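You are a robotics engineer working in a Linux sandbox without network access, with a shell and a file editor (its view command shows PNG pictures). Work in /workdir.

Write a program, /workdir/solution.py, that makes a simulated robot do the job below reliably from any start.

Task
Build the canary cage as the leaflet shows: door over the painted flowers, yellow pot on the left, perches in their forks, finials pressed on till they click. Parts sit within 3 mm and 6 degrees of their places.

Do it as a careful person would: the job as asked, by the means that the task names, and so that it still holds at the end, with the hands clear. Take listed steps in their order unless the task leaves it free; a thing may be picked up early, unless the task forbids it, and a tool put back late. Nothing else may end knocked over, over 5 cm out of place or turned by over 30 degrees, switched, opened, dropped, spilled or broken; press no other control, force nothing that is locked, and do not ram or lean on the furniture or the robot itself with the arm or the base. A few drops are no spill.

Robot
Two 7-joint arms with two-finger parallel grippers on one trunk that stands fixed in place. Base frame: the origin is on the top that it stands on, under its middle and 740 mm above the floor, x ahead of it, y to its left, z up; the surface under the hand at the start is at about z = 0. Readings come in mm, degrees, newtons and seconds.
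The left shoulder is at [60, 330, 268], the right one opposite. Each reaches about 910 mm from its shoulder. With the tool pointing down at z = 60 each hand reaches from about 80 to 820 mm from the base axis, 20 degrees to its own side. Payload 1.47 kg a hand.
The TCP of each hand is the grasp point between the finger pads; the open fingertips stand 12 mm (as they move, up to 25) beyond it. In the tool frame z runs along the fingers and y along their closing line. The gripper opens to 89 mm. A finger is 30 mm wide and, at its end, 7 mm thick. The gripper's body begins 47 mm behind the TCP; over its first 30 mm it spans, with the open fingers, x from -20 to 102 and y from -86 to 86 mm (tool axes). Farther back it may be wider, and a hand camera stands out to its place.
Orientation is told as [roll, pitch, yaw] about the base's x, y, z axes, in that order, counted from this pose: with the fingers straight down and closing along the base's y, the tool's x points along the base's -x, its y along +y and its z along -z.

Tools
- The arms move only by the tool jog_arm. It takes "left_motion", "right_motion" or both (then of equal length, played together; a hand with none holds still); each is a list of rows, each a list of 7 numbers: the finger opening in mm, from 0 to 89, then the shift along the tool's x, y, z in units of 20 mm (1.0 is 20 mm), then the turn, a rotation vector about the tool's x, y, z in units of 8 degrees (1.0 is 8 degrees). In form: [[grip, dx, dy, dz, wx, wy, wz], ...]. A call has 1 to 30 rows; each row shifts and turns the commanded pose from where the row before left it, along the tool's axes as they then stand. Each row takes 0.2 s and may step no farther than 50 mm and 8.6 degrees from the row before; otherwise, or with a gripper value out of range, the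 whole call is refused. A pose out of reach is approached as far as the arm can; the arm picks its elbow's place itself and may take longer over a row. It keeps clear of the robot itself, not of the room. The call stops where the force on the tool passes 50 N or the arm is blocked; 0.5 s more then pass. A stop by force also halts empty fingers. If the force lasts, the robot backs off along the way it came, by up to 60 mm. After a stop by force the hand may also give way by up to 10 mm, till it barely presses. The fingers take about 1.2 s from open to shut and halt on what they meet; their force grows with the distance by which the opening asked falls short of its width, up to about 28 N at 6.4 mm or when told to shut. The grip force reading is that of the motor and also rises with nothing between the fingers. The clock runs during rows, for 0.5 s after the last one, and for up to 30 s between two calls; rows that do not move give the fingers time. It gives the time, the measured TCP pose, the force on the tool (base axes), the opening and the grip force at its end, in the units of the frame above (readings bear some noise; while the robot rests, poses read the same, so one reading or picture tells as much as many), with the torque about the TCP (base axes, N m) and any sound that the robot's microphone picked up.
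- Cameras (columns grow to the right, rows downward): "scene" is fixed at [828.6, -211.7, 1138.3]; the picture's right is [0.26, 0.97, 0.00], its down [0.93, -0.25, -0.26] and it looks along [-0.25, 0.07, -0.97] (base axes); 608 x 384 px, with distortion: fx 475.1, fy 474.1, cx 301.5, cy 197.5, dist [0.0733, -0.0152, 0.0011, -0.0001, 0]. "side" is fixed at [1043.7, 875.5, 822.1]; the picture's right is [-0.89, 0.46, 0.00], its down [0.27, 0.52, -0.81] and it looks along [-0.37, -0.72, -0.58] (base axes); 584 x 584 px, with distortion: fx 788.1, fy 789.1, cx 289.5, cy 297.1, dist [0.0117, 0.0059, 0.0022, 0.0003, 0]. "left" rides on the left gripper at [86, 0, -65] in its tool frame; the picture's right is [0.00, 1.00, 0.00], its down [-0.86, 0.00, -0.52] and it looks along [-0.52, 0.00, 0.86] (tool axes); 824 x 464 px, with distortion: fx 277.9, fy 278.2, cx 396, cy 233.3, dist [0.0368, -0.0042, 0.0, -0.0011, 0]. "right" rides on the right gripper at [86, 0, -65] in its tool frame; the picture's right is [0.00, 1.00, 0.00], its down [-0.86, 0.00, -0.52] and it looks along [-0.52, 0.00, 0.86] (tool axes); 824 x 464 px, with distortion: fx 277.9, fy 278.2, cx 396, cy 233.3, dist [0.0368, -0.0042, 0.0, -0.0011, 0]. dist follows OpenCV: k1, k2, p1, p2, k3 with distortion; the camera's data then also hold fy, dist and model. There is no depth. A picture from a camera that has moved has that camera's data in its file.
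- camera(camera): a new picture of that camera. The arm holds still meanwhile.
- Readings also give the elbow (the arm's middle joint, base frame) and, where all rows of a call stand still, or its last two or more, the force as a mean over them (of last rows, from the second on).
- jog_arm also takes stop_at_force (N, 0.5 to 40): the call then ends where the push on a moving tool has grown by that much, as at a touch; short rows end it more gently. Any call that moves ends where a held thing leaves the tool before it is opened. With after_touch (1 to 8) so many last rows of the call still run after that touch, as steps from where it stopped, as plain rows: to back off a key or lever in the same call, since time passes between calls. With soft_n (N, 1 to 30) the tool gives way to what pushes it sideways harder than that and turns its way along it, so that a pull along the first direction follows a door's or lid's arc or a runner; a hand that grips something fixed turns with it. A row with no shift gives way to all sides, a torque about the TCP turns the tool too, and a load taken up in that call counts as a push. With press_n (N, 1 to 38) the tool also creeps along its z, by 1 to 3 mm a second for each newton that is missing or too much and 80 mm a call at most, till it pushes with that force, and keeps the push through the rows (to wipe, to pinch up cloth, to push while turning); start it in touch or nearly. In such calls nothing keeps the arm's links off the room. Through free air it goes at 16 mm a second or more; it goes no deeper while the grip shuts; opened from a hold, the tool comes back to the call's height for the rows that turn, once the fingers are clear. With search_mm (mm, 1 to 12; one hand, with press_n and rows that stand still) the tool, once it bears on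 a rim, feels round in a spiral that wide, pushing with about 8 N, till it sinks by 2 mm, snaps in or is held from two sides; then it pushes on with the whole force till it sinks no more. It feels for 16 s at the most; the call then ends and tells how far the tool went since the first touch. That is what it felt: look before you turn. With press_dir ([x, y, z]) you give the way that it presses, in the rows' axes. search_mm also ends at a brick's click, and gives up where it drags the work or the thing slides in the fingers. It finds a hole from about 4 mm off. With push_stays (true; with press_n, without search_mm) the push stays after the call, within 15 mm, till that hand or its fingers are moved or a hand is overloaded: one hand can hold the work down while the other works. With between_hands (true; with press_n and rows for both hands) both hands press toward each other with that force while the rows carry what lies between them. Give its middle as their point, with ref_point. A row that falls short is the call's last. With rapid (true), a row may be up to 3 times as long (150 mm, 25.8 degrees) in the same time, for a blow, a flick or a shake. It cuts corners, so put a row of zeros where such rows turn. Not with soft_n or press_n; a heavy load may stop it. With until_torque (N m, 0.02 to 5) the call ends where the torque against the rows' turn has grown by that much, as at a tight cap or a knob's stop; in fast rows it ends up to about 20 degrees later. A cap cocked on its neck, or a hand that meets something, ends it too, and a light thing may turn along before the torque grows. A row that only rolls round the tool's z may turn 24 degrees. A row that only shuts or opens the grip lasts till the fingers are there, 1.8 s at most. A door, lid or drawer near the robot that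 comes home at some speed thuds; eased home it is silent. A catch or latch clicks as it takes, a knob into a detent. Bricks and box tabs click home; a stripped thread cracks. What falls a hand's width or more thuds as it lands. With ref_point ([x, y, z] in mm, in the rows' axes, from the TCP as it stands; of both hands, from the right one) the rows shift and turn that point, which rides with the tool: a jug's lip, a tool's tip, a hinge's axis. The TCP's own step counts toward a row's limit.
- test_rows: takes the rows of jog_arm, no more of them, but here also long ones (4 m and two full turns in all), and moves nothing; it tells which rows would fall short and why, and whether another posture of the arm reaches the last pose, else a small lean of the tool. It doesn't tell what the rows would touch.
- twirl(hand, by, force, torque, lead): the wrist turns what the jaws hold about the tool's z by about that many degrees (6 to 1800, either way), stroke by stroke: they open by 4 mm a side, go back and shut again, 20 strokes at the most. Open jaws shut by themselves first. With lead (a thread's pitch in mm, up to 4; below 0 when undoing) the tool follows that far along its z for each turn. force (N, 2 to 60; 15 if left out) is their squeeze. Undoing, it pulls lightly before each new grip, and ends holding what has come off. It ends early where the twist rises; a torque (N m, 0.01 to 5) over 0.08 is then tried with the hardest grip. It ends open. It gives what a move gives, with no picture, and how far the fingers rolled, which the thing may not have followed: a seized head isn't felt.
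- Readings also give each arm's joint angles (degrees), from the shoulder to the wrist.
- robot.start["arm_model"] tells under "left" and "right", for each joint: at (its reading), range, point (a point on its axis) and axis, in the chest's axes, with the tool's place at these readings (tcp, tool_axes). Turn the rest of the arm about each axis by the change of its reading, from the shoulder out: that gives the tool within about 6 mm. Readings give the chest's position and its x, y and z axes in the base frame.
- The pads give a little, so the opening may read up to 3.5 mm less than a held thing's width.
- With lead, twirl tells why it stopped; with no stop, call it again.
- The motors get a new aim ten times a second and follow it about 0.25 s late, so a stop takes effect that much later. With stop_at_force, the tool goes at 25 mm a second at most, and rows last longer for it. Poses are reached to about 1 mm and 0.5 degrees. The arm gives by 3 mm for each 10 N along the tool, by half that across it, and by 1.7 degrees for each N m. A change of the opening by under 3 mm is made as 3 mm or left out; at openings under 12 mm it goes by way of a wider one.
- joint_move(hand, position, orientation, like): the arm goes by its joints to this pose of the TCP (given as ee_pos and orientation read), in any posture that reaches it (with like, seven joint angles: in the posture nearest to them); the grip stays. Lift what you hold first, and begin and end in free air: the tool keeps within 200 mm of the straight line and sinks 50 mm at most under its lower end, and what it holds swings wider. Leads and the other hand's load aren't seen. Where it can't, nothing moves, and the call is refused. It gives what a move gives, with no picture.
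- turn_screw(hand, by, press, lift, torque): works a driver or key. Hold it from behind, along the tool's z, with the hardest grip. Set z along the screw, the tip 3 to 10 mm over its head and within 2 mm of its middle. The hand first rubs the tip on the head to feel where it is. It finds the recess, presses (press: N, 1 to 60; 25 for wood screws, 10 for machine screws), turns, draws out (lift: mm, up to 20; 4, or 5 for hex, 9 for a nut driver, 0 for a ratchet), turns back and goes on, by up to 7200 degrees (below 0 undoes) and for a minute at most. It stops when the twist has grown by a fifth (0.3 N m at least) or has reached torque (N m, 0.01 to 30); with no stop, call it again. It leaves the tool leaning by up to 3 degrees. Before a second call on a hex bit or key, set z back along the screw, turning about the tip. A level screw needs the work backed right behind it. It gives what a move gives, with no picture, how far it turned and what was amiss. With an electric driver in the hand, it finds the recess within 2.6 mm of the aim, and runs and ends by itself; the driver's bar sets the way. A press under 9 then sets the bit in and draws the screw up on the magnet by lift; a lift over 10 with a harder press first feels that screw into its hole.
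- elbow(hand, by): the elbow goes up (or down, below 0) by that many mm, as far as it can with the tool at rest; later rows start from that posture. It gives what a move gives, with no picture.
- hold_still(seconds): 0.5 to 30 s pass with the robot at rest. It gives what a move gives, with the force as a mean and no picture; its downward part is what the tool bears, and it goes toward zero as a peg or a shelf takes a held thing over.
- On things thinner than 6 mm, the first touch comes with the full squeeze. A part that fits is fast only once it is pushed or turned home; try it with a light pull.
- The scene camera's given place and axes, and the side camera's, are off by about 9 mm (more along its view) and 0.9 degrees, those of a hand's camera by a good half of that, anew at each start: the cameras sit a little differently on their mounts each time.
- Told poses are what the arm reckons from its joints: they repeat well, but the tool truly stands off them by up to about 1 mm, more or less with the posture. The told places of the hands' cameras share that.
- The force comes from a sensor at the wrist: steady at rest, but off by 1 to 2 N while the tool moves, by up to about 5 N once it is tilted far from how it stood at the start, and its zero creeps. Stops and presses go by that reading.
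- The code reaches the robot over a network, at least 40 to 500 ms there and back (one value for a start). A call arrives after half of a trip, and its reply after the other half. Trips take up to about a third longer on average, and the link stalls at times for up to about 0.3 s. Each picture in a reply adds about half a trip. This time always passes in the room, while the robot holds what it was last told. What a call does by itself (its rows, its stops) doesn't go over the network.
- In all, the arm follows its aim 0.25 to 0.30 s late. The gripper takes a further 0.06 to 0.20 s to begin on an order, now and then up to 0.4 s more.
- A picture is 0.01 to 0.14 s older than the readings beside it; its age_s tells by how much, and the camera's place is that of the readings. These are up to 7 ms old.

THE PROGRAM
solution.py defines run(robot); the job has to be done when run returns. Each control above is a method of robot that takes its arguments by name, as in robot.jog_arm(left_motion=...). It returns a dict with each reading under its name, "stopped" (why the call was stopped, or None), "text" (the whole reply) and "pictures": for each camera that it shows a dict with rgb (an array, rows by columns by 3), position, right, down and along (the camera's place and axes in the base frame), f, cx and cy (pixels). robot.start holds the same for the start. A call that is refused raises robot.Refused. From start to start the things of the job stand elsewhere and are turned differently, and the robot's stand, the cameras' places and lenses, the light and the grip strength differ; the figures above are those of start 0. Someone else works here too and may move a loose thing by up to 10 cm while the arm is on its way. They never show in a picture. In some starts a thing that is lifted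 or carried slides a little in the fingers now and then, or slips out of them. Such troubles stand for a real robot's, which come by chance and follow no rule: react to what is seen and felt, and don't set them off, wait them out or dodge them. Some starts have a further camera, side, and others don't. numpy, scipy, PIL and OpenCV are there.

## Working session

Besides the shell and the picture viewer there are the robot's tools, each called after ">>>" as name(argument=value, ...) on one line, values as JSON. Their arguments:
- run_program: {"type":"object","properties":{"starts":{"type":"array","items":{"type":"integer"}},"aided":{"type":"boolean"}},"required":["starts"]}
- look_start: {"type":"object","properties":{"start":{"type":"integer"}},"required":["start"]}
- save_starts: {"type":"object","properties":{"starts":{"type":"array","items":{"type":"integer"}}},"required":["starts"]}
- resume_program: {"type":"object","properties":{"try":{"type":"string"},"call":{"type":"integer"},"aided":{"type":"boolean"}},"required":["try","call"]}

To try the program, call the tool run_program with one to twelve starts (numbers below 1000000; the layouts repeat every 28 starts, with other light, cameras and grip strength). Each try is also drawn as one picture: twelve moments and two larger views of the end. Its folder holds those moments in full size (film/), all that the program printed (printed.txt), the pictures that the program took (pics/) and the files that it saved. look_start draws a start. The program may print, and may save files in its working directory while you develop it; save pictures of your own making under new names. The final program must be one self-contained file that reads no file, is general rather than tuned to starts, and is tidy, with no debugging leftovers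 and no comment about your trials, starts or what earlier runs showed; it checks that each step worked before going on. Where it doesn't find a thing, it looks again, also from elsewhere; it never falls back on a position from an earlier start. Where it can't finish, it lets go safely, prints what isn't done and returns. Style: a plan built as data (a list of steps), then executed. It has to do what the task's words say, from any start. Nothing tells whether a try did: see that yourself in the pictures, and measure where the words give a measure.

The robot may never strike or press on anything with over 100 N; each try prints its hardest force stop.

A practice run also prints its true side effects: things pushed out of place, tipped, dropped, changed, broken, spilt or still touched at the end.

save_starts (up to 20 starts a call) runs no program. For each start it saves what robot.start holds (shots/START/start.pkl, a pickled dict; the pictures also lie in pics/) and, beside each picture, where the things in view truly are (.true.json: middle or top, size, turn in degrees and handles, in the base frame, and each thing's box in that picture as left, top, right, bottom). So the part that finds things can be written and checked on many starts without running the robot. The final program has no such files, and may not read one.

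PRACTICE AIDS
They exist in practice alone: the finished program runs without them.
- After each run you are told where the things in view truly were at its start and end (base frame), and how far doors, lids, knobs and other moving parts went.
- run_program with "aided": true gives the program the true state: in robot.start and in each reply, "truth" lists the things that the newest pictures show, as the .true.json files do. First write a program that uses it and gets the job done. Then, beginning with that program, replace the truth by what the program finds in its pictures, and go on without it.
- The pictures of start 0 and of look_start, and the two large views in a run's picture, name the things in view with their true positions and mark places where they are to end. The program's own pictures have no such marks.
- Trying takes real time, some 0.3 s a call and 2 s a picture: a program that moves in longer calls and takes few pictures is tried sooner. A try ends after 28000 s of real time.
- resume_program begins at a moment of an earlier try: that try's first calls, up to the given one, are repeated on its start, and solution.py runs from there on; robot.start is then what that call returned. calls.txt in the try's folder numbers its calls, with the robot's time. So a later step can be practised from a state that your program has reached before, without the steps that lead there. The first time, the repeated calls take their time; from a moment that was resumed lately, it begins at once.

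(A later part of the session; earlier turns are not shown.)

```bash
cd /workdir && cat src/f_work.py
```

```text
# ------------------------------------------------------------------------------------ building

GRAZE = 3.0             # N, at which a part is taken to have met a rim
BUMP = 4.5              # N, at which a part is taken to have run into something
TOUCH = 6.0             # N, at which other guarded moves end
SLIDES = (1, 1, 1, 1, 1, 1), (2, 1, 6, 1, 5, 1), (8, 1, 10, 2, 25, 2)      # multiples of a part's play
PRESSES = 24.0, 38.0, 38.0, 38.0        # N, tried in turn on a finial
# Places at which an opening is felt for, round the one at which it was seen.
FEELERS = 1.4 * np.array([(0, 0), (0, 1), (0, -1), (1, 0), (-1, 0), (1, 1), (1, -1), (-1, 1),
                          (-1, -1), (0, 2), (0, -2), (2, 0), (-2, 0)])
ACROSS = 0.95 * np.array([0, 1, -1, 2, -2, 3, -3, 4, -4])       # likewise across a groove


class Builder(Room):
    """Takes the parts and fits them into the cage."""

    def measure_cage(self, views):
        """Measures the base again; tells whether it may still be where it was."""
        found = self.measure(self.base, views, (3, 3, 0.7, 0.2, 0.2, 1), [self.base.pose])
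        if found.count > 40 and found.support > SEEN:
            self.base.pose = found.pose
        unmoved = displacement(self.base.model, found.pose, self.base.pose) < 3
        return found.count <= 40 or unmoved and found.support > SEEN - 0.08

    def measure_load(self, arm, view):
        """Measures how the part sits in the fingers: as they took it, unless it has clearly slid."""
        part, before = arm.load, arm.pose @ arm.gripped
        model, slides, least = (part.model.sheet, SLIDES[:1], 6) if part.model.sheet else (part.model, SLIDES, 20)
        best, *others = [
            fit([view], model, before, self.screens(part), np.multiply(part.model.play, slide), arm.pads)
            for slide in slides]
        slid = False
        for found in others:
            needed = max(best.support + 0.05 + 3 / (best.count + 1), SEEN + 0.03)
            if found.support > needed and found.count > 0.8 * best.count:
                best, slid = found, True
        if best.support > SEEN - part.model.faint - 0.08 and best.count > least:
            part.pose = nearest_twin(part.model, best.pose, before)
            arm.gripped = part.local if slid else arm.gripped

    def look_across(self, arm, watcher, by_cage):
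        """Lets the free hand look at the face of a held panel, which tells how far that has slid.

        With `by_cage`, the cage in the same picture makes up for how the two arms disagree.
        """
        part, model, pads, views = arm.load, arm.load.model, arm.pads, []
        part.pose = arm.pose @ arm.gripped
        x, z, pivot = grid(range(-72, 73, 4), range(-20, 29, 4), range(-90, 91, 3)).T
        holds = pads @ shift(x, 0, z) @ turn(Y, pivot) @ inv(pads) @ part.pose
        points = apply(part.pose, model.marks[0][2])
        for view in self.tour(watcher, points, (270, 330, 400), 3, [part], 20, 35, part.pose[:3, Y]):
            views, seen = self.masked(part, [view]), np.eye(4)
            if by_cage:
                cage = self.measure(self.base, [view], (2, 2, 1.5, 0.3, 0.3, 0.5), [self.base.pose])
                if cage.support > SEEN and cage.count > 150:
                    seen = cage.pose @ inv(self.base.pose)
            starts = (part.pose, 2), (part.pose, 7), (holds[likeness(views, model, holds).argmax()], 4)
            found = best_of(views, model, [
                fit([view], model, seen @ pose, self.screens(part), (d, 1, d, 0.6, d, 0.6), seen @ pads)
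                for pose, d in starts])
            if found.support > SEEN + 0.03 and found.count > 60:
                slide = as_six(inv(seen @ pads) @ found.pose @ inv(part.pose) @ pads)
                part.pose = pads @ nudge(slide * (1, 0, 1, 0, 1, 0)) @ inv(pads) @ part.pose
                arm.gripped = part.local
                return
        if views:
            raise Trouble(f'it is not to be seen how the {part.name} sits in the fingers')

    def look_again(self, arm, part, hold, least=SEEN):
        """Measures a part that the open hand is near; gives the tool's pose for gripping it."""
        sway = 200 / part.model.size
        if part.holder is self.board:
            spread, frame = IN_RACK, part.pose
        else:
            spread, frame = (3, 3, 3, sway, sway, sway) if self.waiting else (3, 3, 0.7, 0.5, 0.5, sway), None
        found = fit([arm.look()], part.model, part.pose, self.screens(part), spread, frame)
        if found.support < least - part.model.faint:
            raise Trouble(f'the {part.name} is not where it was')
        part.pose = nearest_twin(part.model, found.pose, part.pose)
        return part.pose @ hold

    def seize(self, part, leg):
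        """Grips a part, looking at it again from close by and with the fingers round it."""
        arm, grasp = leg.arm, leg.grasp
        hold = inv(part.pose) @ leg.source @ grasp.tool
        arm.grip(min(grasp.opening, arm.opening))
        self.move(arm, part.pose @ hold @ shift(z=-BACK_OFF))
        arm.grip(grasp.opening)
        tool = self.look_again(arm, part, hold)
        arm.glide(tool @ shift(z=-BACK_OFF))
        try:
            if not grasp.steady:
                arm.glide(tool @ shift(z=-22), 5, TOUCH)
                tool = self.look_again(arm, part, hold)
                arm.glide(tool @ shift(z=-22))
            if arm.glide(tool @ shift(z=-9), 5, TOUCH) or arm.glide(tool, 2, TOUCH):
                if norm((tool - arm.pose)[:3, 3]) > 3:
                    raise Trouble(f'the fingers met something on the way to the {part.name}')
                arm.glide(arm.pose @ shift(z=-2))
            off = inv(arm.pose) @ self.look_again(arm, part, hold, SEEN - 0.06)
            if norm(off[:3, 3]) > 5:
                raise Trouble(f'the {part.name} has moved')
            arm.grip(grasp.width - 8)
            if abs(arm.width - grasp.width) > min(3, grasp.width / 2):
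                raise Trouble(f'the fingers did not get hold of the {part.name}')
        except Trouble:
            arm.grip(grasp.opening)
            arm.glide(tool @ shift(z=-BACK_OFF))
            raise
        leg.source = arm.pose @ shift(off[X, 3], 0, off[Z, 3]) @ inv(grasp.tool)
        part.put(leg.source, arm)
        arm.load, arm.held, arm.gripped = part, arm.width, part.local

    def take(self, part, leg):
        """Grips a part and lifts it; a panel that leans on something is first tipped clear of that."""
        self.seize(part, leg)
        normal = part.pose[:3, Y] * np.sign(part.pose[Z, Y])
        if part.model.sheet and 0.12 < normal[Z] < 0.9:
            skin = apply(part.pose, part.model.skin)
            foot, axis = shift(*skin[skin[:, Z].argmin()]), unit(np.cross((0, 0, 1), normal))
            with suppress(NoWay):
                leg.arm.carry(shift(z=3) @ foot @ nudge(np.r_[0, 0, 0, 6 * axis]) @ inv(foot) @ part.pose, 3, TOUCH)
        leg.arm.glide(shift(z=part.model.lift) @ leg.arm.aim, 8)

    def hand_over(self, part, leg):
        """Holds a part out in mid air, where the other hand takes it with a better grasp."""
        giver = leg.arm
        self.move(giver, leg.goal @ inv(part.local))
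        with self.held_out(giver) as taker:
            for _ in range(3):
                if part.model.sheet:
                    self.look_across(giver, taker, False)
                else:
                    self.measure_load(giver, giver.look())
                leg.relay.source = part.pose
                with suppress(Trouble):
                    self.seize(part, leg.relay)
                if taker.load is part or not giver.holding:
                    break
            if taker.load is not part:
                raise Trouble(f'the {taker.side} hand could not take the {part.name} over')
            self.waiting, giver.load, leg.relay.source = taker, None, None
            giver.grip(leg.grasp.opening)
            giver.glide(giver.aim @ shift(z=-BACK_OFF), 8)

    def let_go(self, arm, opening):
        """Opens the fingers and draws them back."""
        arm.load.put(arm.load.pose)
        arm.load = None
        arm.grip(opening)
        with suppress(NoWay):
            arm.glide(arm.aim @ shift(z=-BACK_OFF), 12)

    def aim(self, arm, seat, goal):
        """Brings the part over its seat, by pictures that show both; False if that went amiss."""
        part = arm.load

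        def over():
            return shift(z=seat.hover) @ nearest_twin(part.model, seat.pose, goal)

        def seen():
            view = arm.look()
            self.measure_load(arm, view)
            return not seat.final or self.measure_cage([view])

        asides = shift(*np.dot(seat.asides, unit((goal @ inv(part.local))[:3, :2].T * (1, 1, 0))).T)
        strains = arm.strain_at(asides @ over() @ inv(part.local)) + np.arange(len(asides)) / 2
        aside = asides[strains.argmin()] if np.isfinite(strains).any() else np.eye(4)
        self.move(arm, arm.above(aside @ over() @ inv(part.local), SAG))
        if part.model.sheet:
            if not seen():
                return False
            with self.held_out(arm) as watcher:
                self.look_across(arm, watcher, seat.final)
        for _ in range(3):
            if arm.carry(aside @ over(), 5, BUMP):
                arm.rise(arm.pose[Z, 3] + 20)
                seen()
                return False
            if not seen():
                return False
            if displacement(part.model, aside @ over(), part.pose) < 4:
                break
        return not arm.carry(over(), 5, BUMP)

    def enter(self, arm, seat, goal):
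        """Feels for the opening of a seat; gives the goal that the part went toward, or None."""
        for offset in FEELERS @ levelled(goal)[:3, :2].T:
            home = shift(*offset) @ goal
            if arm.carry(shift(z=seat.depth + 4) @ home, 5, TOUCH):
                break
            arm.carry(shift(z=max(seat.depth - 10, seat.short - 2)) @ home, 1.2, GRAZE)
            if height_over(arm.load, goal) < seat.entered:
                return home
        return None

    def thread(self, arm, seat, goal):
        """Starts a panel in its grooves; gives the goal that it then goes toward, or None.

        It goes in aslant, one corner after the other.  Each corner first feels across its post well
        toward the bottom of the groove, so that it can't slip down outside of that; the post that
        already holds the first one has play enough to give way.  Then the panel sways on its way
        down, so that an end which rides on the lip of a groove drops into that.
        """
        length = 2 * arm.load.model.solids[0].half[X]

        def held(frame, along, first, second):
            """The panel's pose for an offset along it and the y and z of its corners."""
            (y, z), (yaw, pitch) = np.add(first, second) / 2, np.degrees(np.subtract(first, second) / length)
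            slant = shift(along, y, seat.depth + z) @ turn(Z, yaw) @ turn(Y, -pitch)
            return frame @ slant @ inv(frame) @ goal

        def goes_in(above, below):
            if arm.carry(above, 4, TOUCH):
                return False
            free = arm.read('contact_force')[Z]
            return not arm.carry(below, 1.0, GRAZE) and arm.read('contact_force')[Z] < free + GRAZE / 2

        frame = min(goal @ HALF_TURN, key=lambda frame: arm.strain_at(
            held(frame, 0, (0, 4), (0, 16)) @ inv(arm.load.local)))
        for start, y in grid((-0.6, -2.2, -3.8), ACROSS):
            if goes_in(held(frame, start, (y, 4), (y, 16)), held(frame, start, (y, -6), (y, 6))):
                break
        else:
            return None
        for ahead, side in grid((1.5, 3.1), ACROSS) + (start, y):
            if goes_in(held(frame, ahead, (y, -6), (side, 4)), held(frame, ahead, (y, -6), (side, -6))):
                home = held(frame, (start + ahead) / 2, (y, -seat.depth), (side, -seat.depth))
                arm.carry(shift(z=seat.depth - 8) @ home)
                sway = 2.5 * np.sin(np.linspace(0, 2 * np.pi, 15))[:, None] * frame[:3, Y]
                way = shift(*sway[:, :2].T, seat.depth - np.linspace(12, 68, 15)) @ home
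                return None if arm.follow(way @ inv(arm.load.local), stop_at_force=TOUCH) else home
        return None

    def lower(self, arm, seat):
        """Lowers the part onto its seat; tells whether it went in."""
        part = arm.load
        home = goal = nearest_twin(part.model, seat.pose, part.pose)
        self.link.clicked = False
        if seat.depth:
            home = (self.thread if seat.grooved else self.enter)(arm, seat, goal)
            if home is None:
                return False
        if height_over(part, goal) > seat.short + 9:
            arm.carry(shift(z=seat.short + 6) @ home, 4, TOUCH if seat.grooved else 2 * TOUCH)
        if height_over(part, goal) > seat.short + 1:
            arm.carry(shift(z=seat.short - 2) @ home, 1.5, TOUCH)
        if seat.depth and not seat.grooved:
            self.measure_load(arm, arm.look())
        return not seat.depth or height_over(part, goal) < min(seat.short + 5, seat.entered)

    def press(self, seat):
        """Presses a finial home with the shut fingertips, till it clicks."""
        finial = min(self.fitted('finial'), key=lambda part: norm((part.pose - seat.pose)[:3, 3]))
        forces = list(PRESSES)
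        for arm, tool in plan_pushes(self.arms, seat.pose, self.obstacles(finial))[:8]:
            arm.grip(0)
            try:
                self.move(arm, shift(z=20) @ tool)
            except NoWay:
                continue
            arm.glide(shift(z=-5) @ tool, 2, TOUCH)
            # Under load the arm gives outward as well as upward, so it has to push a little inward.
            way = unit(0.3 * unit((arm.shoulder - tool[:3, 3]) * (1, 1, 0)) - (0, 0, 1))
            arm.follow([arm.aim] * 12, press_n=forces.pop(0), press_dir=(way @ tool[:3, :3]).tolist())
            arm.glide(shift(*-45 * way) @ arm.aim, 8)
            if self.link.clicked:
                return
            if not forces:
                break
        raise Trouble('a finial does not click')

    def put(self, part, leg):
        """Carries the part to its seat, fits it there and lets go."""
        arm, seat = leg.arm, leg.seat
        for _ in range(4):
            if not self.aim(arm, seat, nearest_twin(part.model, seat.pose, leg.goal)):
                self.find_again(self.base)
                continue
            above = arm.aim
            if self.lower(arm, seat):
                part.pose = nearest_twin(part.model, seat.pose, part.pose)
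                return self.let_go(arm, leg.grasp.opening)
            arm.glide(above, 8)
        raise Trouble(f'the {part.name} does not go in')

    def sits_right(self, part, seat, views):
        """Whether the pictures show a part at its place in the cage; if so, it rides on the base."""
        if not self.measure_cage(views):
            self.find_again(self.base)
            return False
        goal = nearest_twin(part.model, seat.pose, part.pose)
        found = fit(views, part.model, goal, self.screens(part), (2, 2, 1.5, 2, 2, 2))
        middles = apply(np.array([goal, found.pose]), part.model.middle[None])[:, 0]
        right = (found.support > SEEN - part.model.faint and norm(middles[0] - middles[1]) < 2.5
                 and norm(as_six(inv(goal) @ nearest_twin(part.model, found.pose, goal))[3:]) < 4)
        part.put(goal if right else part.pose, self.base if right else None)
        return right

    def verify(self, part, seat):
        """Looks at a part's place from two sides."""
        middle = apply(seat.pose, part.model.middle[None])
        reach = max(170, 1.1 * part.model.size) * np.array([1, 1.3, 1.6])
        views = list(self.tour(self.nearest_arm(middle[0]), middle, reach, 2, [part]))
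        return bool(views) and self.sits_right(part, seat, views)

    def set_down(self, arm):
        """Lowers what a hand holds onto a bare place, and lets go."""
        part = arm.load
        with suppress(Slipped):
            for spot in apply(self.board.pose, np.array(REST_SPOTS)):
                with suppress(NoWay):
                    self.move(arm, shift(*(spot - part.middle)[:2], 2 * BASE_TOP - part.bottom) @ arm.pose)
                    break
            arm.glide(shift(z=-part.bottom) @ arm.aim, 4, GRAZE)
        self.let_go(arm, arm.held + 14)

    def recover(self, part, leg):
        """Gets the hand free after a mishap: a part that it still holds goes back where it was."""
        arm = leg.arm
        if arm.load is not None and arm.holding and leg.source is not None:
            back = Seat(self.board, inv(self.board.pose) @ leg.source,
                        part.model.lift - 16, part.model.lift + 5, final=False)
            with suppress(Trouble):
                self.put(part, Leg(arm, leg.grasp, part.pose, back, leg.source, 0.0))
        if arm.load is not None:
            if arm.holding:
                self.set_down(arm)
            else:
                self.let_go(arm, leg.grasp.opening)
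            part.lose()
            arm.rise(300)

    def stand_down(self):
        """Sets down whatever a hand holds, and takes the hands away."""
        for arm in self.arms:
            with suppress(Trouble):
                if arm.load is not None:
                    self.set_down(arm)
            with suppress(Trouble):
                self.park(arm)

    def fitted(self, kind):
        return [part for name, part in self.parts.items()
                if name.startswith(kind) and part.holder is self.base]

    def spare(self, kind):
        return [part for name, part in self.parts.items()
                if name.startswith(kind) and part.holder is not self.base]

    def effort(self, part, seat, solids=None):
        solids = self.obstacles(part) if solids is None else solids
        leg = part.known and plan_leg(self.arms, part, seat, self.board, solids)
        return leg.cost if leg else np.inf

    def choose(self, kind, seat):
        """Of the parts of a kind that are still to be fitted, the one that is easiest to bring."""
        spare = self.spare(kind)
        if len(spare) == 1:
            return spare[0]
        return min(spare, key=lambda part: (self.effort(part, seat), part.known))

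    def way_for_base(self, panels):
        """The short slide of the base, if any, after which the panels are easiest to fit."""
        base, start = self.base, self.base.pose
        tall = self.fence + self.parts['leaflet'].solids()

        def effort(way):
            base.pose = shift(*way) @ start
            efforts = [min(self.effort(part, seat, tall) for part in self.spare(kind)) for kind, seat in panels]
            base.pose = start
            return max(efforts) + norm(way) / 50

        if effort(np.zeros(3)) < 2 * LEG_COST:
            return np.zeros(3)
        inward = unit((self.nearest_arm(base.middle).shoulder - base.middle) * (1, 1, 0))
        ways = [length * turn(Z, angle)[:3, :3] @ inward for length, angle in grid((25, 42), (0, -30, 30))]
        others, skin = self.obstacles(base), apply(start, base.model.skin)
        return min([np.zeros(3)] + [way for way in ways if distance_to(others, skin + way).min() > 8], key=effort)

    def roll_out(self, part):
        """Rolls a part that the fingers can't get round away from what it lies against."""
        arm, tool, way = plan_roll(self.arms, part, self.obstacles(part))
        arm.grip(ROLL_OPENING)
        self.move(arm, shift(z=30) @ tool)
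        tool = self.look_again(arm, part, inv(part.pose) @ tool)
        arm.glide(shift(z=8) @ tool, 5, TOUCH)
        arm.glide(shift(z=-5) @ tool, 1.5, GRAZE)
        path = between(arm.aim, shift(*way) @ arm.aim, 3, 5)
        arm.follow([arm.aim] * 3 + list(path), press_n=TOUCH, press_dir=(-tool[Z, :3]).tolist())
        arm.glide(shift(z=30) @ arm.aim, 5)
        part.pose = shift(*way) @ part.pose

    def draw_base_near(self, panels):
        """Slides the base a little toward the robot if the hands can't reach over its far side."""
        base, arm, way = self.base, self.nearest_arm(self.base.middle), self.way_for_base(panels)
        goal, grasps = shift(*way) @ base.pose, base.model.grasps
        for _ in range(3):
            way = (goal - base.pose)[:3, 3] * (1, 1, 0)
            if norm(way) < 8:
                return
            costs = stances(arm, base.model, base.pose, grasps, 0, self.obstacles(base))[:, 0]
            costs -= [3 * unit(way) @ unit(base.pose[:3, :3] @ grasp.tool[:3, 3]) for grasp in grasps]
            grasp = grasps[costs.argmin()]
            with suppress(Trouble):
                self.take(base, Leg(arm, grasp, base.pose, None, goal, 0.0))
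                arm.glide(shift(*way) @ arm.aim, 3, 4 * TOUCH)
            if arm.load is base:
                self.let_go(arm, grasp.opening)
            self.find_again(base)

    def secure(self, names):
        """Sets aside what lies on the brink of the mat, from where a jog could send it off the table."""
        for part in sorted((self.parts[name] for name in names), key=lambda part: -part.middle[X]):
            inside = -distance_to([box(*MAT_SIZE, -99, 99).moved(self.mat.pose)], part.middle)
            if inside < 7 and part.bottom > MAT_TOP - 4:
                self.locate(part)
                solids = self.obstacles(part)
                stops = [stop for spot in REST_SPOTS for stop in rest_seats(part.model, self.board, spot, solids)]
                leg = stops and plan_leg(self.arms, part, stops[0], self.board, solids)
                if leg:
                    try:
                        self.take(part, leg)
                        self.put(part, leg)
                    except Trouble:
                        self.recover(part, leg)
                    self.locate(part)

    def fit_part(self, kind, seat):
        """Brings one part to its seat, setting it down on the way where it needs another grasp."""
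        part, guesses, trouble = self.choose(kind, seat), [], None
        for _ in range(10):
            leg = None
            try:
                if part.holder is not self.board or guesses:
                    self.locate(part, [*guesses, seat.pose])
                    if displacement(part.model, seat.pose, part.pose) < 6 and self.verify(part, seat):
                        return
                guesses = [part.pose]
                leg = plan_leg(self.arms, part, seat, self.board, self.obstacles(part))
                if leg is None:
                    other = self.choose(kind, seat)
                    if np.isfinite(self.effort(other, seat)):
                        part, guesses = other, []
                    elif part.holder is None:
                        self.roll_out(part)
                    else:
                        raise Trouble(f'no grasp brings the {part.name} to its place')
                    continue
                self.take(part, leg)
                while leg.relay:
                    self.hand_over(part, leg)
                    leg = leg.relay
                self.put(part, leg)
                if leg.seat.final and (self.sits_right(part, seat, [leg.arm.look()])
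                                       or self.verify(part, seat)):
                    return
            except Lost:
                raise
            except Trouble as error:
                trouble = error
                if leg is not None:
                    self.recover(part, leg)
                if leg is not None and part.holder is self.board:
                    self.find_again(self.board)
        raise trouble or Trouble(f'the {kind} does not sit right')


def height_over(part, goal):
    """How far the part is above its goal, where that is most."""
    points = part.model.spheres[:, :3]
    return (apply(nearest_twin(part.model, part.pose, goal), points) - apply(goal, points))[:, Z].max()


def displacement(model, pose, other):
    """How far the farthest point of a part is moved from one pose to the other."""
    points = model.spheres[:, :3]
    return norm(apply(pose, points) - apply(nearest_twin(model, other, pose), points)).max()


# ------------------------------------------------------------------------------------- the job

def make_plan(builder):
    """The job as a list of steps: what each brings about, its action and the action's arguments."""
    def seat(*details):
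        return Seat(builder.base, *details)

    def fit_step(kind, place):
        return f'{kind} fitted', builder.fit_part, (kind, place)

    def finial_steps(socket):
        place = seat(shift(*socket, ROOF_TOP + 1.5), 10.5, 25, 5)
        return [('finial put on', builder.fit_part, ('finial', place)),
                ('finial pressed home', builder.press, (place,))]

    panels = [(kind, seat(flat(x, y, BASE_TOP, yaw), 141, 168, 0, ((-30, 0), (0, 25), (0, -25)), True))
              for kind, x, y, yaw in (('back panel', 0, 70, 180), ('end panel', -105, 0, 90),
                                      ('end panel', 105, 0, 90), ('door panel', 0, -70, 0))]
    return [
        ('arms out of the view', builder.raise_arms, ()),
        ('base and kit found', builder.find_big_things, ()),
        ('cameras calibrated', builder.calibrate_cameras, ()),
        ('front of the base found', builder.find_front, ()),
        ('kit board surveyed', builder.survey, (builder.board, ['yellow pot', 'blue pot'])),
        ('mat surveyed', builder.survey, (builder.mat, ['roof', 'tray', *FINIALS])),
        ('loose finials made safe', builder.secure, (FINIALS,)),
        ('base within reach', builder.draw_base_near, (panels,)),
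        fit_step('tray', seat(shift(z=24), 10, 25, 6.5)),
        fit_step('yellow pot', seat(shift(-55, 0, TRAY_FLOOR), 9, 24)),
        fit_step('blue pot', seat(shift(55, 0, TRAY_FLOOR), 9, 24)),
        *[fit_step('post', seat(flat(*SOCKETS[i], 10, 90 * i), 24, 38)) for i in range(4)],
        *[fit_step(*panel) for panel in panels],
        *[fit_step('perch', seat(flat(x, 0, 109, 90) @ turn(Y, -90), 8, 88)) for x in (-44, 44)],
        fit_step('roof', seat(shift(z=POST_TOP), 19, 34, 0, ((0, 70), (0, -70)))),
        ('finials found', builder.survey, (builder.mat, FINIALS)),
        *[step for socket in SOCKETS for step in finial_steps(socket)],
        ('hands clear', builder.park, builder.arms),
    ]


def run(robot):
    builder = Builder(robot)
    plan = make_plan(builder)
    for index, (_, action, arguments) in enumerate(plan):
        try:
            action(*arguments)
        except Trouble as trouble:
            builder.stand_down()
            print(f'Stopped: {trouble}.  Not done:', ', '.join(step[0] for step in plan[index:]))
            return
    print('The cage is built.')
```

```bash
cd /workdir && cat src/e_look.py src/d_plan.py
```

```text
# ------------------------------------------------------------------------------- finding things

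SEEN = 0.42             # least support for a fit of something whose place is about known
ON_TABLE = (4, 4, 0.5, 0.2, 0.2, 2)     # how far the pose of a big, flat thing may be off
IN_RACK = (1.5, 1.5, 0.5, 1.8, 0.7, 1)  # and that of a part in its rack
# Shifts from which a fit is tried, since a row of bars also fits a bar's width away.
NEARBY = shift(*grid((0, -11, 11), (0, -11, 11)).T)
FINIALS = [f'finial {i + 1}' for i in range(4)]


class Room:
    """What the robot knows of the things round it, and its ways of finding them."""

    def __init__(self, robot):
        self.link = Link(robot)
        self.arms = [Arm(self.link, side) for side in ('left', 'right')]
        models = {'leaflet': leaflet_model(), 'base': base_model(), 'board': board_model(),
                  'mat': mat_model(), 'roof': roof_model(), 'tray': tray_model(),
                  'yellow pot': pot_model('yellow'), 'blue pot': pot_model('blue'),
                  **{name: model for name, model, _ in RACKED}, **dict.fromkeys(FINIALS, FINIAL)}
        self.parts = {name: Part(name, model) for name, model in models.items()}
        self.base, self.board, self.mat = (self.parts[name] for name in ('base', 'board', 'mat'))
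        self.scene_correction = np.zeros(CAST.stop)
        self.waiting = None     # an arm that holds a part out while the other one moves

    @property
    def fence(self):
        """The wall, which stands beyond the mat as seen from the kit board."""
        outward = self.mat.middle - self.board.middle
        edge = flat(*self.mat.middle[:2], 0, np.degrees(np.arctan2(outward[Y], outward[X])))
        return [box(200, 2000, 0, 1000, x=390).moved(edge)]

    def screens(self, *but):
        """The solids that hide things, without those of some parts."""
        solids = [solid for part in self.parts.values() if part.known and part not in but
                  for solid in part.solids(opaque=True)]
        return solids + self.waiting.solids() if self.waiting else solids

    def obstacles(self, *but):
        """The solids that the arms must keep clear of."""
        loads = [arm.load for arm in self.arms if arm is not self.waiting]
        solids = [solid for part in self.parts.values()
                  if part.known and part not in (*but, *loads) for solid in part.solids()]
        solids += self.waiting.solids() if self.waiting else []
        if self.parts['roof'].holder is self.base:      # a hand under its eaves could not rise
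            solids.append(box(244, 174, 0, POST_TOP).moved(self.base.pose))
        return solids + self.fence if self.mat.known else solids

    def nearest_arm(self, point):
        return min(self.arms, key=lambda arm: norm(point - arm.shoulder))

    def park(self, *arms):
        for arm in arms:
            if arm is not self.waiting and norm(as_six(inv(arm.parking) @ arm.pose)) > 10:
                arm.travel(arm.parking, self.obstacles())

    def move(self, arm, tool):
        """Brings one hand to a pose, with the other out of the way."""
        self.park(*[other for other in self.arms if other is not arm])
        arm.travel(tool, self.obstacles())

    @contextmanager
    def held_out(self, arm):
        """Lets an arm wait with its part while the other, which is given, moves; then parks that one."""
        self.waiting = arm
        try:
            yield next(other for other in self.arms if other is not arm)
        finally:
            self.park(*self.arms)
            self.waiting = None

    def tour(self, arm, points, distances, count, but=(), apart=35.0, gap=25.0, normal=None):
        """Looks at some points from several sides; yields each view while the hand is there."""
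        tools, rays, cost = viewpoints(
            arm, points, distances, self.obstacles(), self.screens(*but), gap, normal)
        novelty = np.full(len(tools), apart)
        for _ in range(count + 4):
            if count == 0 or not np.isfinite(cost).any():
                return
            best = np.argmin(cost - novelty / 7)
            try:
                self.move(arm, tools[best])
            except NoWay:
                cost[norm(tools[:, :3, 3] - tools[best, :3, 3]) < 50] = np.inf
                continue
            spin = angle_between(tools[:, :3, X], tools[best, :3, X]) * (apart > 45)
            novelty = np.minimum(novelty, angle_between(rays, rays[best]) + spin / 2)
            count -= 1
            yield arm.look()

    def scene(self):
        self.park(*self.arms)
        return View(self.link.picture('scene'), self.scene_correction)

    def raise_arms(self):
        """Takes the hands straight up and aside, so that the scene camera sees the table."""
        for arm in self.arms:
            pose = arm.pose
            pose[Z, 3] = max(pose[Z, 3], arm.parking[Z, 3])
            arm.follow(between(arm.aim, pose, 30, 5)[1:])
            arm.swing(arm.joints(arm.parking)[0])

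    def spot(self, part, views):
        """The pose at which a big thing is best seen from afar."""
        found = detect(views, part.model, [], count=4)
        if not found or found[0][0] < 0.3:
            raise Trouble(f'the {part.name} is not to be seen')
        return found[0][1]

    def find_big_things(self):
        """Finds the roof, the base, the kit board, the mat and the leaflet from afar."""
        views = [self.scene()]
        for part in (self.parts['roof'], self.base, self.board):
            part.pose = fit(views, part.model, self.spot(part, views), self.screens(part), ON_TABLE).pose
        for name, _, local in RACKED:
            self.parts[name].put(self.board.pose @ local, self.board)
        self.scene_correction[CAST] += colour_cast(views, self.base.middle, self.screens())
        views = [self.scene()]
        self.find_leaflet(views)
        self.find_mat(views)

    def find_leaflet(self, views):
        """Finds the leaflet, whose colours alone don't tell which way it faces."""
        leaflet = self.parts['leaflet']
        fits = [fit(views, leaflet.model, pose, self.screens(leaflet), (25, 25, 1, 0.3, 0.3, 7))
                for _, pose in detect(views, leaflet.model, [], count=3)]
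        if not fits:
            raise Trouble('the leaflet is not to be seen')
        leaflet.pose = max(fits, key=lambda found: found.support + likeness(views, leaflet.model, found.pose)).pose

    def find_mat(self, views):
        """Finds the mat, most of which may be covered: by the roof at one end, or anyhow."""
        mat, roof = self.mat, self.parts['roof']
        poses = [roof.pose @ flat(0, y, 0, 90) for y in (-75, 75) if roof.holder is None]
        poses += [pose for _, pose in detect(views, mat.model, [], (mat if mat.known else roof).middle, 200)]
        mat.pose = self.measure(mat, views, (6, 6, 0.5, 0.2, 0.2, 3), poses + [mat.local] * mat.known).pose

    def calibrate_cameras(self):
        """Calibrates each hand's camera on the base, and shifts the scene camera to agree."""
        from_afar = self.base.pose
        for arm in self.arms:
            for _ in range(3):
                sockets = apply(self.base.pose, corners(210, 140, BASE_TOP + 1))
                views = list(self.tour(arm, sockets, (260, 320, 380), 5, [self.base], 90.0, 40.0))
                if len(views) < 3:
                    raise Trouble(f'the {arm.side} hand gets no view of the base')
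                correction, pose, misfit = calibrate(views, self.base)
                if misfit < 0.3:
                    break
                self.find_big_things()
            else:
                raise Trouble(f'the {arm.side} camera could not be calibrated')
            arm.correction[GEOMETRY], self.base.pose = correction, pose
            arm.correction[CAST] += colour_cast(views, self.base.middle, self.screens())
        error = (self.base.pose - from_afar)[:3, 3]
        for name in ('leaflet', 'roof', 'board', 'mat'):
            self.parts[name].pose = shift(*error) @ self.parts[name].pose
        self.scene_correction[:3] += self.scene().told[:3, :3].T @ error

    def find_front(self):
        """Turns the base's frame so that the painted flowers are on its -y side."""
        options = []
        for arm, twin in itertools.product(self.arms, self.base.pose @ HALF_TURN):
            points = apply(twin, grid((-75, -28, 0, 28, 75), [-91], (13, 23)))
            tools, rays, cost = viewpoints(arm, points, (220, 280, 340), self.obstacles(), self.screens(), 25)
            cost = cost + 40 * np.maximum(0.45 - rays @ twin[:3, Y], 0)
            options += [(cost[i], arm, tools[i], twin) for i in np.argsort(cost)[:4]]
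        for _, arm, tool, twin in sorted(options, key=lambda option: option[0]):
            try:
                self.move(arm, tool)
            except NoWay:
                continue
            view = arm.look()
            twin = fit([view], self.base.model, twin, self.screens(self.base), ON_TABLE).pose
            contrast = flower_contrast(view, twin, self.screens(self.base))
            if contrast is not None and not 0.3 < contrast < 0.7:
                self.base.pose = twin if contrast > 0.5 else twin @ turn(Z, 180)
                return
        raise Trouble('the painted flowers are not to be seen')

    def measure(self, top, views, spread, poses):
        """The best fit of a thing together with the tall ones that ride on it, from some poses."""
        riders = [part for part in self.parts.values() if part.holder is top
                  and (top is not self.base or part.model is POST or part.name == 'roof')]
        fits = [fit(views, top.model, levelled(pose), self.screens(top, *riders), spread,
                    riders=[(part.model, part.local) for part in riders]) for pose in poses]
        return best_of(views, top.model, fits)

    def find_again(self, top):
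        """Finds the base or the kit board, which may have been shifted with all that is on it."""
        roof = self.parts['roof']
        sign, grounds = (roof, (POST_TOP,)) if roof.holder is top else (top, ())
        for count in (2, 3, 4):
            view = self.scene()
            poses = [nearest_twin(top.model, pose, top.pose)
                     for _, pose in detect([view], sign.model, [], top.middle, 150, 2, grounds)[:3]]
            top.pose = self.measure(top, [view], ON_TABLE, [top.pose, *poses]).pose
            arm = min(self.arms, key=lambda arm: (arm.load is not None, norm(top.middle - arm.shoulder)))
            points = top.middle + grid((-60, 60), (-60, 60), [0])
            views = list(self.tour(arm, points, (330, 400), count, [top]))
            found = self.measure(top, views, ON_TABLE, top.pose @ NEARBY)
            if found.support > SEEN - 0.03 * (count - 2):
                top.pose = found.pose
                return
        raise Lost(f'the {top.name} is not to be found')

    def survey(self, top, names):
        """Measures the kit board or the mat from close by, and finds what lies loose on it."""
        arm, views = self.nearest_arm(top.middle), []
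        for _ in range(2):
            middle = top.middle
            outward = unit((middle - arm.shoulder) * (1, 1, 0))
            points = middle + 100 * outward + grid((-60, 60), (-60, 60), [10])
            views = list(self.tour(arm, points, (300, 360), 2))
            if top is self.mat:
                self.find_mat(views)
            else:
                top.pose = self.measure(top, views, ON_TABLE, top.pose @ NEARBY).pose
            if norm(top.middle - middle) < 40:
                break
        parts = [self.parts[name] for name in names]
        for part in parts:
            if not (part.known and self.recognise(part, views, part.middle, 40, [part.pose])):
                part.lose()
                self.recognise(part, views, top.middle, 260)
        for part in parts:
            if not part.known:
                self.locate(part)

    def alike(self, part):
        """The other known things that have a part's colour."""
        return [other for other in self.parts.values()
                if other.known and other is not part and part.model.colours[0] in other.model.colours]

    def masked(self, part, views):
        """Views in which a part stands out from the known things of its colour."""
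        solids = [solid for other in self.alike(part) 
                  for solid in other.solids(opaque=True)[other.model.plinth:]]
        return [view.without(solids) for view in views]

    def recognise(self, part, views, near, radius, guesses=()):
        """Looks for a part in some pictures, and notes its pose if it is there."""
        model = part.model
        by_cage = distance_to(self.base.solids(), near * (1, 1, 0)) < radius
        grounds = (TRAY_FLOOR, BASE_TOP) if by_cage else ()
        last = part.pose if part.known else part.trace
        for score, found in views and recognise(self.masked(part, views), model, self.screens(part),
                                                near, radius, grounds, guesses, last):
            middle = apply(found.pose, model.middle[None])[0]
            if score > model.sure and all(norm(middle - other.middle) > 14 for other in self.alike(part)):
                part.put(found.pose)
                return True
        return False

    def inspect(self, part, near, radius, guesses=()):
        """Looks for a part near a place, from several sides."""
        model = part.model
        reach = max(1.1 * model.size, np.clip(2.6 * radius, 170, 360)) * np.array([1, 1.3, 1.6])
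        count = (2 if radius < 100 else 3) + (model.colours == ('wood',)) * (1 if radius < 100 else 2)
        points = near + grid((-8, 8), (-8, 8), [5])
        views = list(self.tour(self.nearest_arm(near), points, reach, count, [part]))
        if model is FINIAL:
            found = self.measure(self.mat, views, (1.5, 1.5, 0.3, 0.1, 0.1, 0.4), [self.mat.pose])
            self.mat.pose = found.pose if found.support > SEEN else self.mat.pose
        self.check_racks(part, views)
        return self.recognise(part, views, near, radius, guesses)

    def check_racks(self, fallen, views):
        """Measures the racked parts, which a fallen one may have pushed aslant."""
        for part in self.alike(fallen):
            if part.holder is self.board:
                found = max((fit(views, part.model, pose, self.screens(part), IN_RACK, pose)
                             for pose in part.pose @ turn(X, np.array([0, -3.5, 3.5]))),
                            key=lambda found: found.support)
                part.pose = found.pose if found.support > SEEN - 0.05 and found.count > 60 else part.pose

    def haunts(self, part):
        """Places at which to look for a lost part, each with a radius; the likeliest come first."""
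        if part.known:
            yield part.middle, max(15, part.model.size / 4)
        if part.trace is not None:
            yield np.r_[apply(part.trace, part.model.middle[None])[0, :2], BASE_TOP], 140
< truncated lines 285-312 >
...places on and beside the kit board, in its frame.
REST_SPOTS = ((-132, -118, MAT_TOP), (135, 20, MAT_TOP), (135, -110, MAT_TOP), (130, 110, MAT_TOP),
              (-255, -150, 0), (-255, -50, 0))


@dataclass
class Seat:
    """A place for a part, and how the part goes in: straight down."""
    holder: Part
    local: np.ndarray
    depth: float                # it is home when it has sunk this far below the rim
    hover: float                # where it is measured, above home
    short: float = 0.0          # the fingers may have to let go this far above home
    asides: tuple = ((0, 0),)   # the hand stands off by one of these, in its x and y, to see it
    grooved: bool = False
    final: bool = True

    @property
    def pose(self):
        return self.holder.pose @ self.local

    @property
    def entered(self):
        """The height above home under which the part has surely passed the rim."""
        return self.depth - min(5, (self.depth - self.short) / 2)


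@dataclass
class Leg:
    """One carry: an arm takes the part, seen as lying at `source`, and puts it on a seat."""
    arm: object
    grasp: Grasp
    source: np.ndarray
    seat: Seat
    goal: np.ndarray
    cost: float     # of this carry and of those that have to follow it
    relay: object = None    # the leg of the other arm, if that takes the part over at `goal`


def stances(arm, model, pose, grasps, rise, solids):
    """How well an arm can hold a part at a pose, having come or going up by `rise`.

    Gives a cost for each grasp and each of the part's symmetries; it is infinite where the
    arm does not reach or the hand does not fit.
    """
    tools = pose @ model.symmetry @ np.array([g.tool for g in grasps])[:, None]
    cost = (angle_between(tools[..., :3, Z], np.array([0, 0, -1.0])) / 40) ** 2
    cost[cost > np.array([[2.4 if g.steady or model.round else 4.8] for g in grasps])] = np.inf
    postures = []
    for poses in (shift(z=rise) @ tools, tools, tools @ shift(z=-BACK_OFF)):
        alive = np.isfinite(cost)
        q = np.zeros(cost.shape + (7,))
        q[alive], reached = arm.joints(poses[alive])
        cost[alive] += np.where(reached, arm.strain(q[alive]) / 2, np.inf)
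        postures.append(q)
    lifted, at, backed = postures
    cost[np.maximum(np.abs(lifted - at), np.abs(backed - at)).max(-1) > 60] = np.inf
    openings, leeway = np.array([[(g.opening, g.leeway)] * cost.shape[1] for g in grasps]).transpose(2, 0, 1)
    for opening in np.unique(openings):
        for q, tightness in ((at, 1.0), ((at + backed) / 2, 0.3), (backed, 0), (lifted, 0)):
            alive = np.isfinite(cost) & (openings == opening)
            gap = arm.clearance(q[alive], gripper_spheres(opening), solids) + leeway[alive]
            cost[alive] += np.where(gap > 0, tightness * np.exp(-np.maximum(gap, 0) / 2), np.inf)
    return cost


def loaded_spheres(model, in_hand, width):
    """The spheres of a hand that holds a part."""
    load = np.c_[apply(in_hand, model.spheres[:, :3]), model.spheres[:, 3]]
    return np.vstack([gripper_spheres(width), load])


def rest_seats(model, board, spot, solids):
    """Ways to set a part down on the way, so that it can be taken anew."""
    yaws = range(0, 360, 45)
    if model is POST:
        rests = [turn(Z, yaw) for yaw in yaws]
    elif model.round:
        lying = [rest for rest in model.rests if rest[Z, Z] < 0.5 and rest[Z, Z] > -0.5]
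        rests = [rest for rest in model.rests if rest[Z, Z] > 0.5]
        rests += [turn(Z, yaw) @ rest for rest in lying for yaw in yaws]
    else:
        rests = []
    seats = [Seat(board, shift(*spot) @ rest, 0, 30, 3.5 * (model is FINIAL), final=False) for rest in rests]
    return [seat for seat in seats if is_free(model, seat.pose, spot[Z], solids)]


def approachable(leg, part, solids):
    """Whether the open hand has a clear way from where it parks to where it stands off its grasp."""
    start, end = leg.arm.joints(np.array([leg.arm.parking, leg.source @ leg.grasp.tool @ shift(z=-BACK_OFF)]))[0]
    return leg.arm.route(start, end, gripper_spheres(leg.grasp.opening), solids + part.solids()) is not None


def plan_leg(arms, part, seat, board, solids):
    """The first carry of a chain that brings a part to its seat, or None."""
    model = part.model
    leg = cheapest_leg(arms, part, model.grasps, seat, board, solids)
    if leg is None and model.makeshifts:
        costs = np.min([stances(arm, model, part.pose, model.makeshifts, model.lift, solids) for arm in arms], (0, 2))
        best = [model.makeshifts[i] for i in np.argsort(costs + [g.cost for g in model.makeshifts])[:16]]
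        leg = cheapest_leg(arms, part, model.grasps + best, seat, board, solids)
    return leg


def cheapest_leg(arms, part, grasps, seat, board, solids):
    """The first carry of the cheapest chain of up to three, or None."""
    model = part.model
    own = np.array([g.cost for g in grasps])

    def table(pose, rise):
        return np.array([stances(arm, model, pose, grasps, rise, solids) for arm in arms])

    def putting(stop):
        costs = table(shift(z=stop.short) @ stop.pose, stop.hover - stop.short)
        if stop.final:
            costs[:, [not g.steady for g in grasps]] = np.inf
        return costs

    def carry(take, put):
        return take.min(2) + put.min(2) + own + LEG_COST

    def feasible(choices):
        """The cheapest of (cost of the rest, seat, table) that has a clear way through the air."""
        totals = np.array([carry(here, put) + rest for rest, _, put in choices])
        for index in np.argsort(totals, axis=None)[:12]:
            c, a, g = np.unravel_index(index, totals.shape)
            if np.isfinite(totals[c, a, g]):
                _, stop, put = choices[c]
                leg = Leg(arms[a], grasps[g], part.pose @ model.symmetry[here[a, g].argmin()],
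                          stop, stop.pose @ model.symmetry[put[a, g].argmin()], totals[c, a, g])
                ends = np.array([shift(z=model.lift) @ leg.source, shift(z=stop.hover) @ leg.goal])
                start, end = leg.arm.joints(ends @ leg.grasp.tool)[0]
                spheres = loaded_spheres(model, inv(leg.grasp.tool), leg.grasp.width)
                if leg.arm.route(start, end, spheres, solids) is not None and approachable(leg, part, solids):
                    return leg
        return None

    here, home = table(part.pose, model.lift), putting(seat)
    direct = feasible([(0.0, seat, home)])
    if (direct and direct.cost < 2 * LEG_COST + 2) or np.isinf(here).all() or np.isinf(home).all():
        return direct
    for spot in REST_SPOTS:
        stops = rest_seats(model, board, spot, solids)
        puts = [putting(stop) for stop in stops]
        takes = [table(stop.pose, model.lift) for stop in stops]
        last = [carry(take, home).min() for take in takes]
        rest = [min(least, min(carry(take, put).min() + more for put, more in zip(puts, last)))
                for take, least in zip(takes, last)]
        leg = stops and feasible(list(zip(rest, stops, puts)))
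        if leg:
            return direct if direct and direct.cost < leg.cost else leg
    return direct or (None if model.round else plan_relay(arms, part, seat, here[..., 0] + own, home, solids))


def meeting(arms, model, grasps, solids):
    """The best pose in mid air in which two arms can both hold a part, with its cost."""
    tools = np.array([grasp.tool for grasp in grasps])
    one, two = tools[:, :3, Z]
    frame = shift(*tools[:, :3, 3].mean(0))
    frame[:3, Y], frame[:3, Z] = unit(two - one) * np.sign(arms[0].shoulder[Y]), -unit(one + two)
    frame[:3, X] = np.cross(frame[:3, Y], frame[:3, Z])
    yaw, pitch, roll = grid((-30, 0, 30), (-30, 0), (-20, 0, 20)).T
    poses = shift(*MEETING_PLACE) @ turn(Z, yaw) @ turn(Y, pitch) @ turn(X, roll) @ inv(frame)
    costs = sum(arm.strain_at(poses @ tool @ shift(z=back))
                for arm, tool in zip(arms, tools) for back in (0, -BACK_OFF)) / 2
    costs[[distance_to(solids, apply(pose, model.spheres[:, :3])).min() < 30 for pose in poses]] = np.inf
    return poses[costs.argmin()], costs.min()


def plan_relay(arms, part, seat, taking, home, solids):
    """Legs that pass a fallen part from hand to hand, once or twice, till it is held rightly; or None."""
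    model, grasps = part.model, part.model.grasps
    own, tools = np.array([g.cost for g in grasps]), np.array([g.tool for g in grasps])
    hands = [gripper_spheres(g.opening) for g in grasps]
    hands = [(apply(tool, hand[:, :3]), hand[:, 3]) for tool, hand in zip(tools, hands)]

    @cache
    def passing(a, g, h):
        """The pose and the cost at which arm a with grasp g hands the part to grasp h."""
        (these, radii), (those, others) = hands[g], hands[h]
        gap = (norm(these[:, None] - those) - radii[:, None] - others).min()
        if gap < 12 or grasps[h].opening < grasps[h].width + 7 or not 40 < angle_between(*tools[[g, h], :3, Z]) < 140:
            return None, np.inf
        pose, cost = meeting((arms[a], arms[1 - a]), model, (grasps[g], grasps[h]), solids)
        return pose, cost + 20 / gap + own[h] + LEG_COST

    def cheapest(costs, count):
        return [g for g in np.argsort(costs)[:count] if np.isfinite(costs[g])]

    chains = [(taking[a, g] + LEG_COST, a, [g], [part.pose]) for a in (0, 1) for g in cheapest(taking[a], 10)]
    for _ in range(2):
        longer = []
        for cost, a, held, poses in chains:
            for h in cheapest(own + np.minimum(home[1 - a].min(1), 3), 60):
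                pose, more = passing(a, held[-1], h)
                if np.isfinite(more):
                    longer.append((cost + more, 1 - a, held + [h], poses + [pose]))
        chains = sorted(longer, key=lambda chain: chain[0])[:12]
        cost, a, held, poses = min(longer, key=lambda chain: chain[0] + home[chain[1], chain[2][-1]].min(),
                                   default=(np.inf, 0, [0], []))
        if np.isfinite(cost + home[a, held[-1]].min()):
            leg, goal = None, seat.pose @ model.symmetry[home[a, held[-1]].argmin()]
            for g, source in zip(held[::-1], poses[::-1]):
                leg, goal, a = Leg(arms[a], grasps[g], source, seat, goal, cost, leg), source, 1 - a
            return leg
    return None


def plan_pushes(arms, pose, solids):
    """Arms and tool poses that put the shut fingertips on top of a finial; the best come first."""
    pushes = [pinch(from_above(0, 0, 29, 0, tilt), 0, 0, (tilt / 15) ** 2) for tilt in range(-30, 31, 10)]
    options = []
    for arm in arms:
        tools = pose @ FINIAL.symmetry @ np.array([push.tool for push in pushes])[:, None]
        costs = stances(arm, FINIAL, pose, pushes, 30, solids) + [[push.cost] for push in pushes]
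        costs += norm(arm.joints(tools)[0] - arm.posture) / 100
        options += [(cost, arm, tool) for cost, tool in zip(costs.ravel(), tools.reshape(-1, 4, 4))
                    if np.isfinite(cost)]
    return [option[1:] for option in sorted(options, key=lambda option: option[0])]


def rolling_ways(part, solids):
    """Ways along which a round, lying part can be rolled into the open; the best come first."""
    skin, axis = apply(part.pose, part.model.skin), part.pose[:3, Z]
    beside = [solid for solid in solids if solid.skin()[:, Z].max() > part.bottom + 4]
    least, options = min(distance_to(beside, skin).min(), 0) - 1, []
    for length in (20, -20, 35, -35, 60, -60) if part.model.round and abs(axis[Z]) < 0.3 else ():
        way = length * unit(np.cross(axis, (0, 0, 1)))
        gaps = distance_to(beside, skin + np.linspace(0.2, 1, 5)[:, None, None] * way).min(1)
        if gaps.min() > least:
            options.append((abs(length) + 0.3 * way[X] - 2 * min(gaps[-1], 16), way))
    return [way for _, way in sorted(options, key=lambda option: option[0])]


def plan_roll(arms, part, solids):
    """An arm, a tool pose and a way by which fingertips roll a part to where it can be gripped."""
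    model, hand = part.model, gripper_spheres(ROLL_OPENING)
    skin = apply(part.pose, model.skin)
    yaw, pitch, roll = grid(range(0, 360, 10), (0, -15, -30, 15), (0, -12, 12)).T
    tools = (from_above(*skin[skin[:, Z] > skin[:, Z].max() - 0.5].mean(0), yaw, pitch) @ turn(X, roll)
             @ shift(12 * np.sign(pitch), 0, -fingertip(ROLL_OPENING) - np.abs(roll) / 6))
    awkward = (roll / 12) ** 2 + (pitch / 15) ** 2 + 8 * np.abs(tools[:, :3, Y] @ part.pose[:3, Z])
    for way in rolling_ways(part, solids):
        there = shift(*way) @ part.pose
        if all(np.isinf(stances(arm, model, there, model.grasps, model.lift, solids)).all() for arm in arms):
            continue
        path = np.vstack([np.linspace(0 * way, way, 4), (0, 0, 30), way + (0, 0, 30)])
        for arm in sorted(arms, key=lambda arm: norm(part.middle - arm.shoulder)):
            q, reached = arm.joints(shift(*path.T) @ tools[:, None])
            fits = reached.all(1) & (np.ptp(q, axis=1).max(1) < 60) & (arm.clearance(q, hand, solids).min(1) > 0)
            if fits.any():
                return arm, tools[np.where(fits, awkward + arm.strain(q).max(1), np.inf).argmin()], way
    raise Trouble(f'no grasp brings the {part.name} to its place')


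def is_free(model, pose, ground, solids):
    """Whether a part could stand at a pose with room round it, and clear of the robot's trunk."""
    points = apply(pose, model.spheres[:, :3])
    points[:, Z] = np.maximum(points[:, Z], ground + 9)
    beside = [s for s in solids if s.pose[Z, 3] + s.half[Z] > ground + 2]
    return norm(points[:, :2]).min() > 220 and np.all(distance_to(beside, points) > model.spheres[:, 3] + 6)


def viewpoints(arm, points, distances, solids, screens, gap, normal=None):
    """Tool poses from which the hand's camera looks at the points, with its rays and their costs.

    It is to look from above, or else along the normal of a face.
    """
    sight = np.array([-np.sin(np.radians(22)), 0, np.cos(np.radians(22))])
    pitches = (-15, 0, 20, 35) if normal is None else (-50, -35, -20, 0)
    rows = grid(range(0, 360, 20), pitches, (-20, 0, 20), distances)
    yaw, pitch, roll, distance = rows.T
    back = -EYE[:3, 3] - distance[:, None] * sight
    tools = from_above(*points.mean(0), yaw, pitch) @ turn(X, roll) @ shift(*back.T)
    q, reached = arm.joints(tools)
    reached[reached] = arm.clearance(q[reached], arm.spheres, solids) > gap
    tools, q, rows = tools[reached], q[reached], rows[reached]
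    rays = tools[:, :3, :3] @ sight
    hidden = [hidden_by(screens, points, (tool @ EYE)[:3, 3]).mean() for tool in tools]
    aslant = np.degrees(np.arccos(np.abs(rays[:, Z] if normal is None else rays @ normal).clip(0, 1)))
    cost = (arm.strain(q) + 8 * np.array(hidden) + 3 * (rows[:, 3] / distances[0] - 1)
            + (rows[:, 2] / 30) ** 2 + (rows[:, 1] / 45) ** 2 + norm(q - arm.posture) / 200
            + (aslant / (35 if normal is None else 22)) ** 2)
    return tools, rays, cost
```

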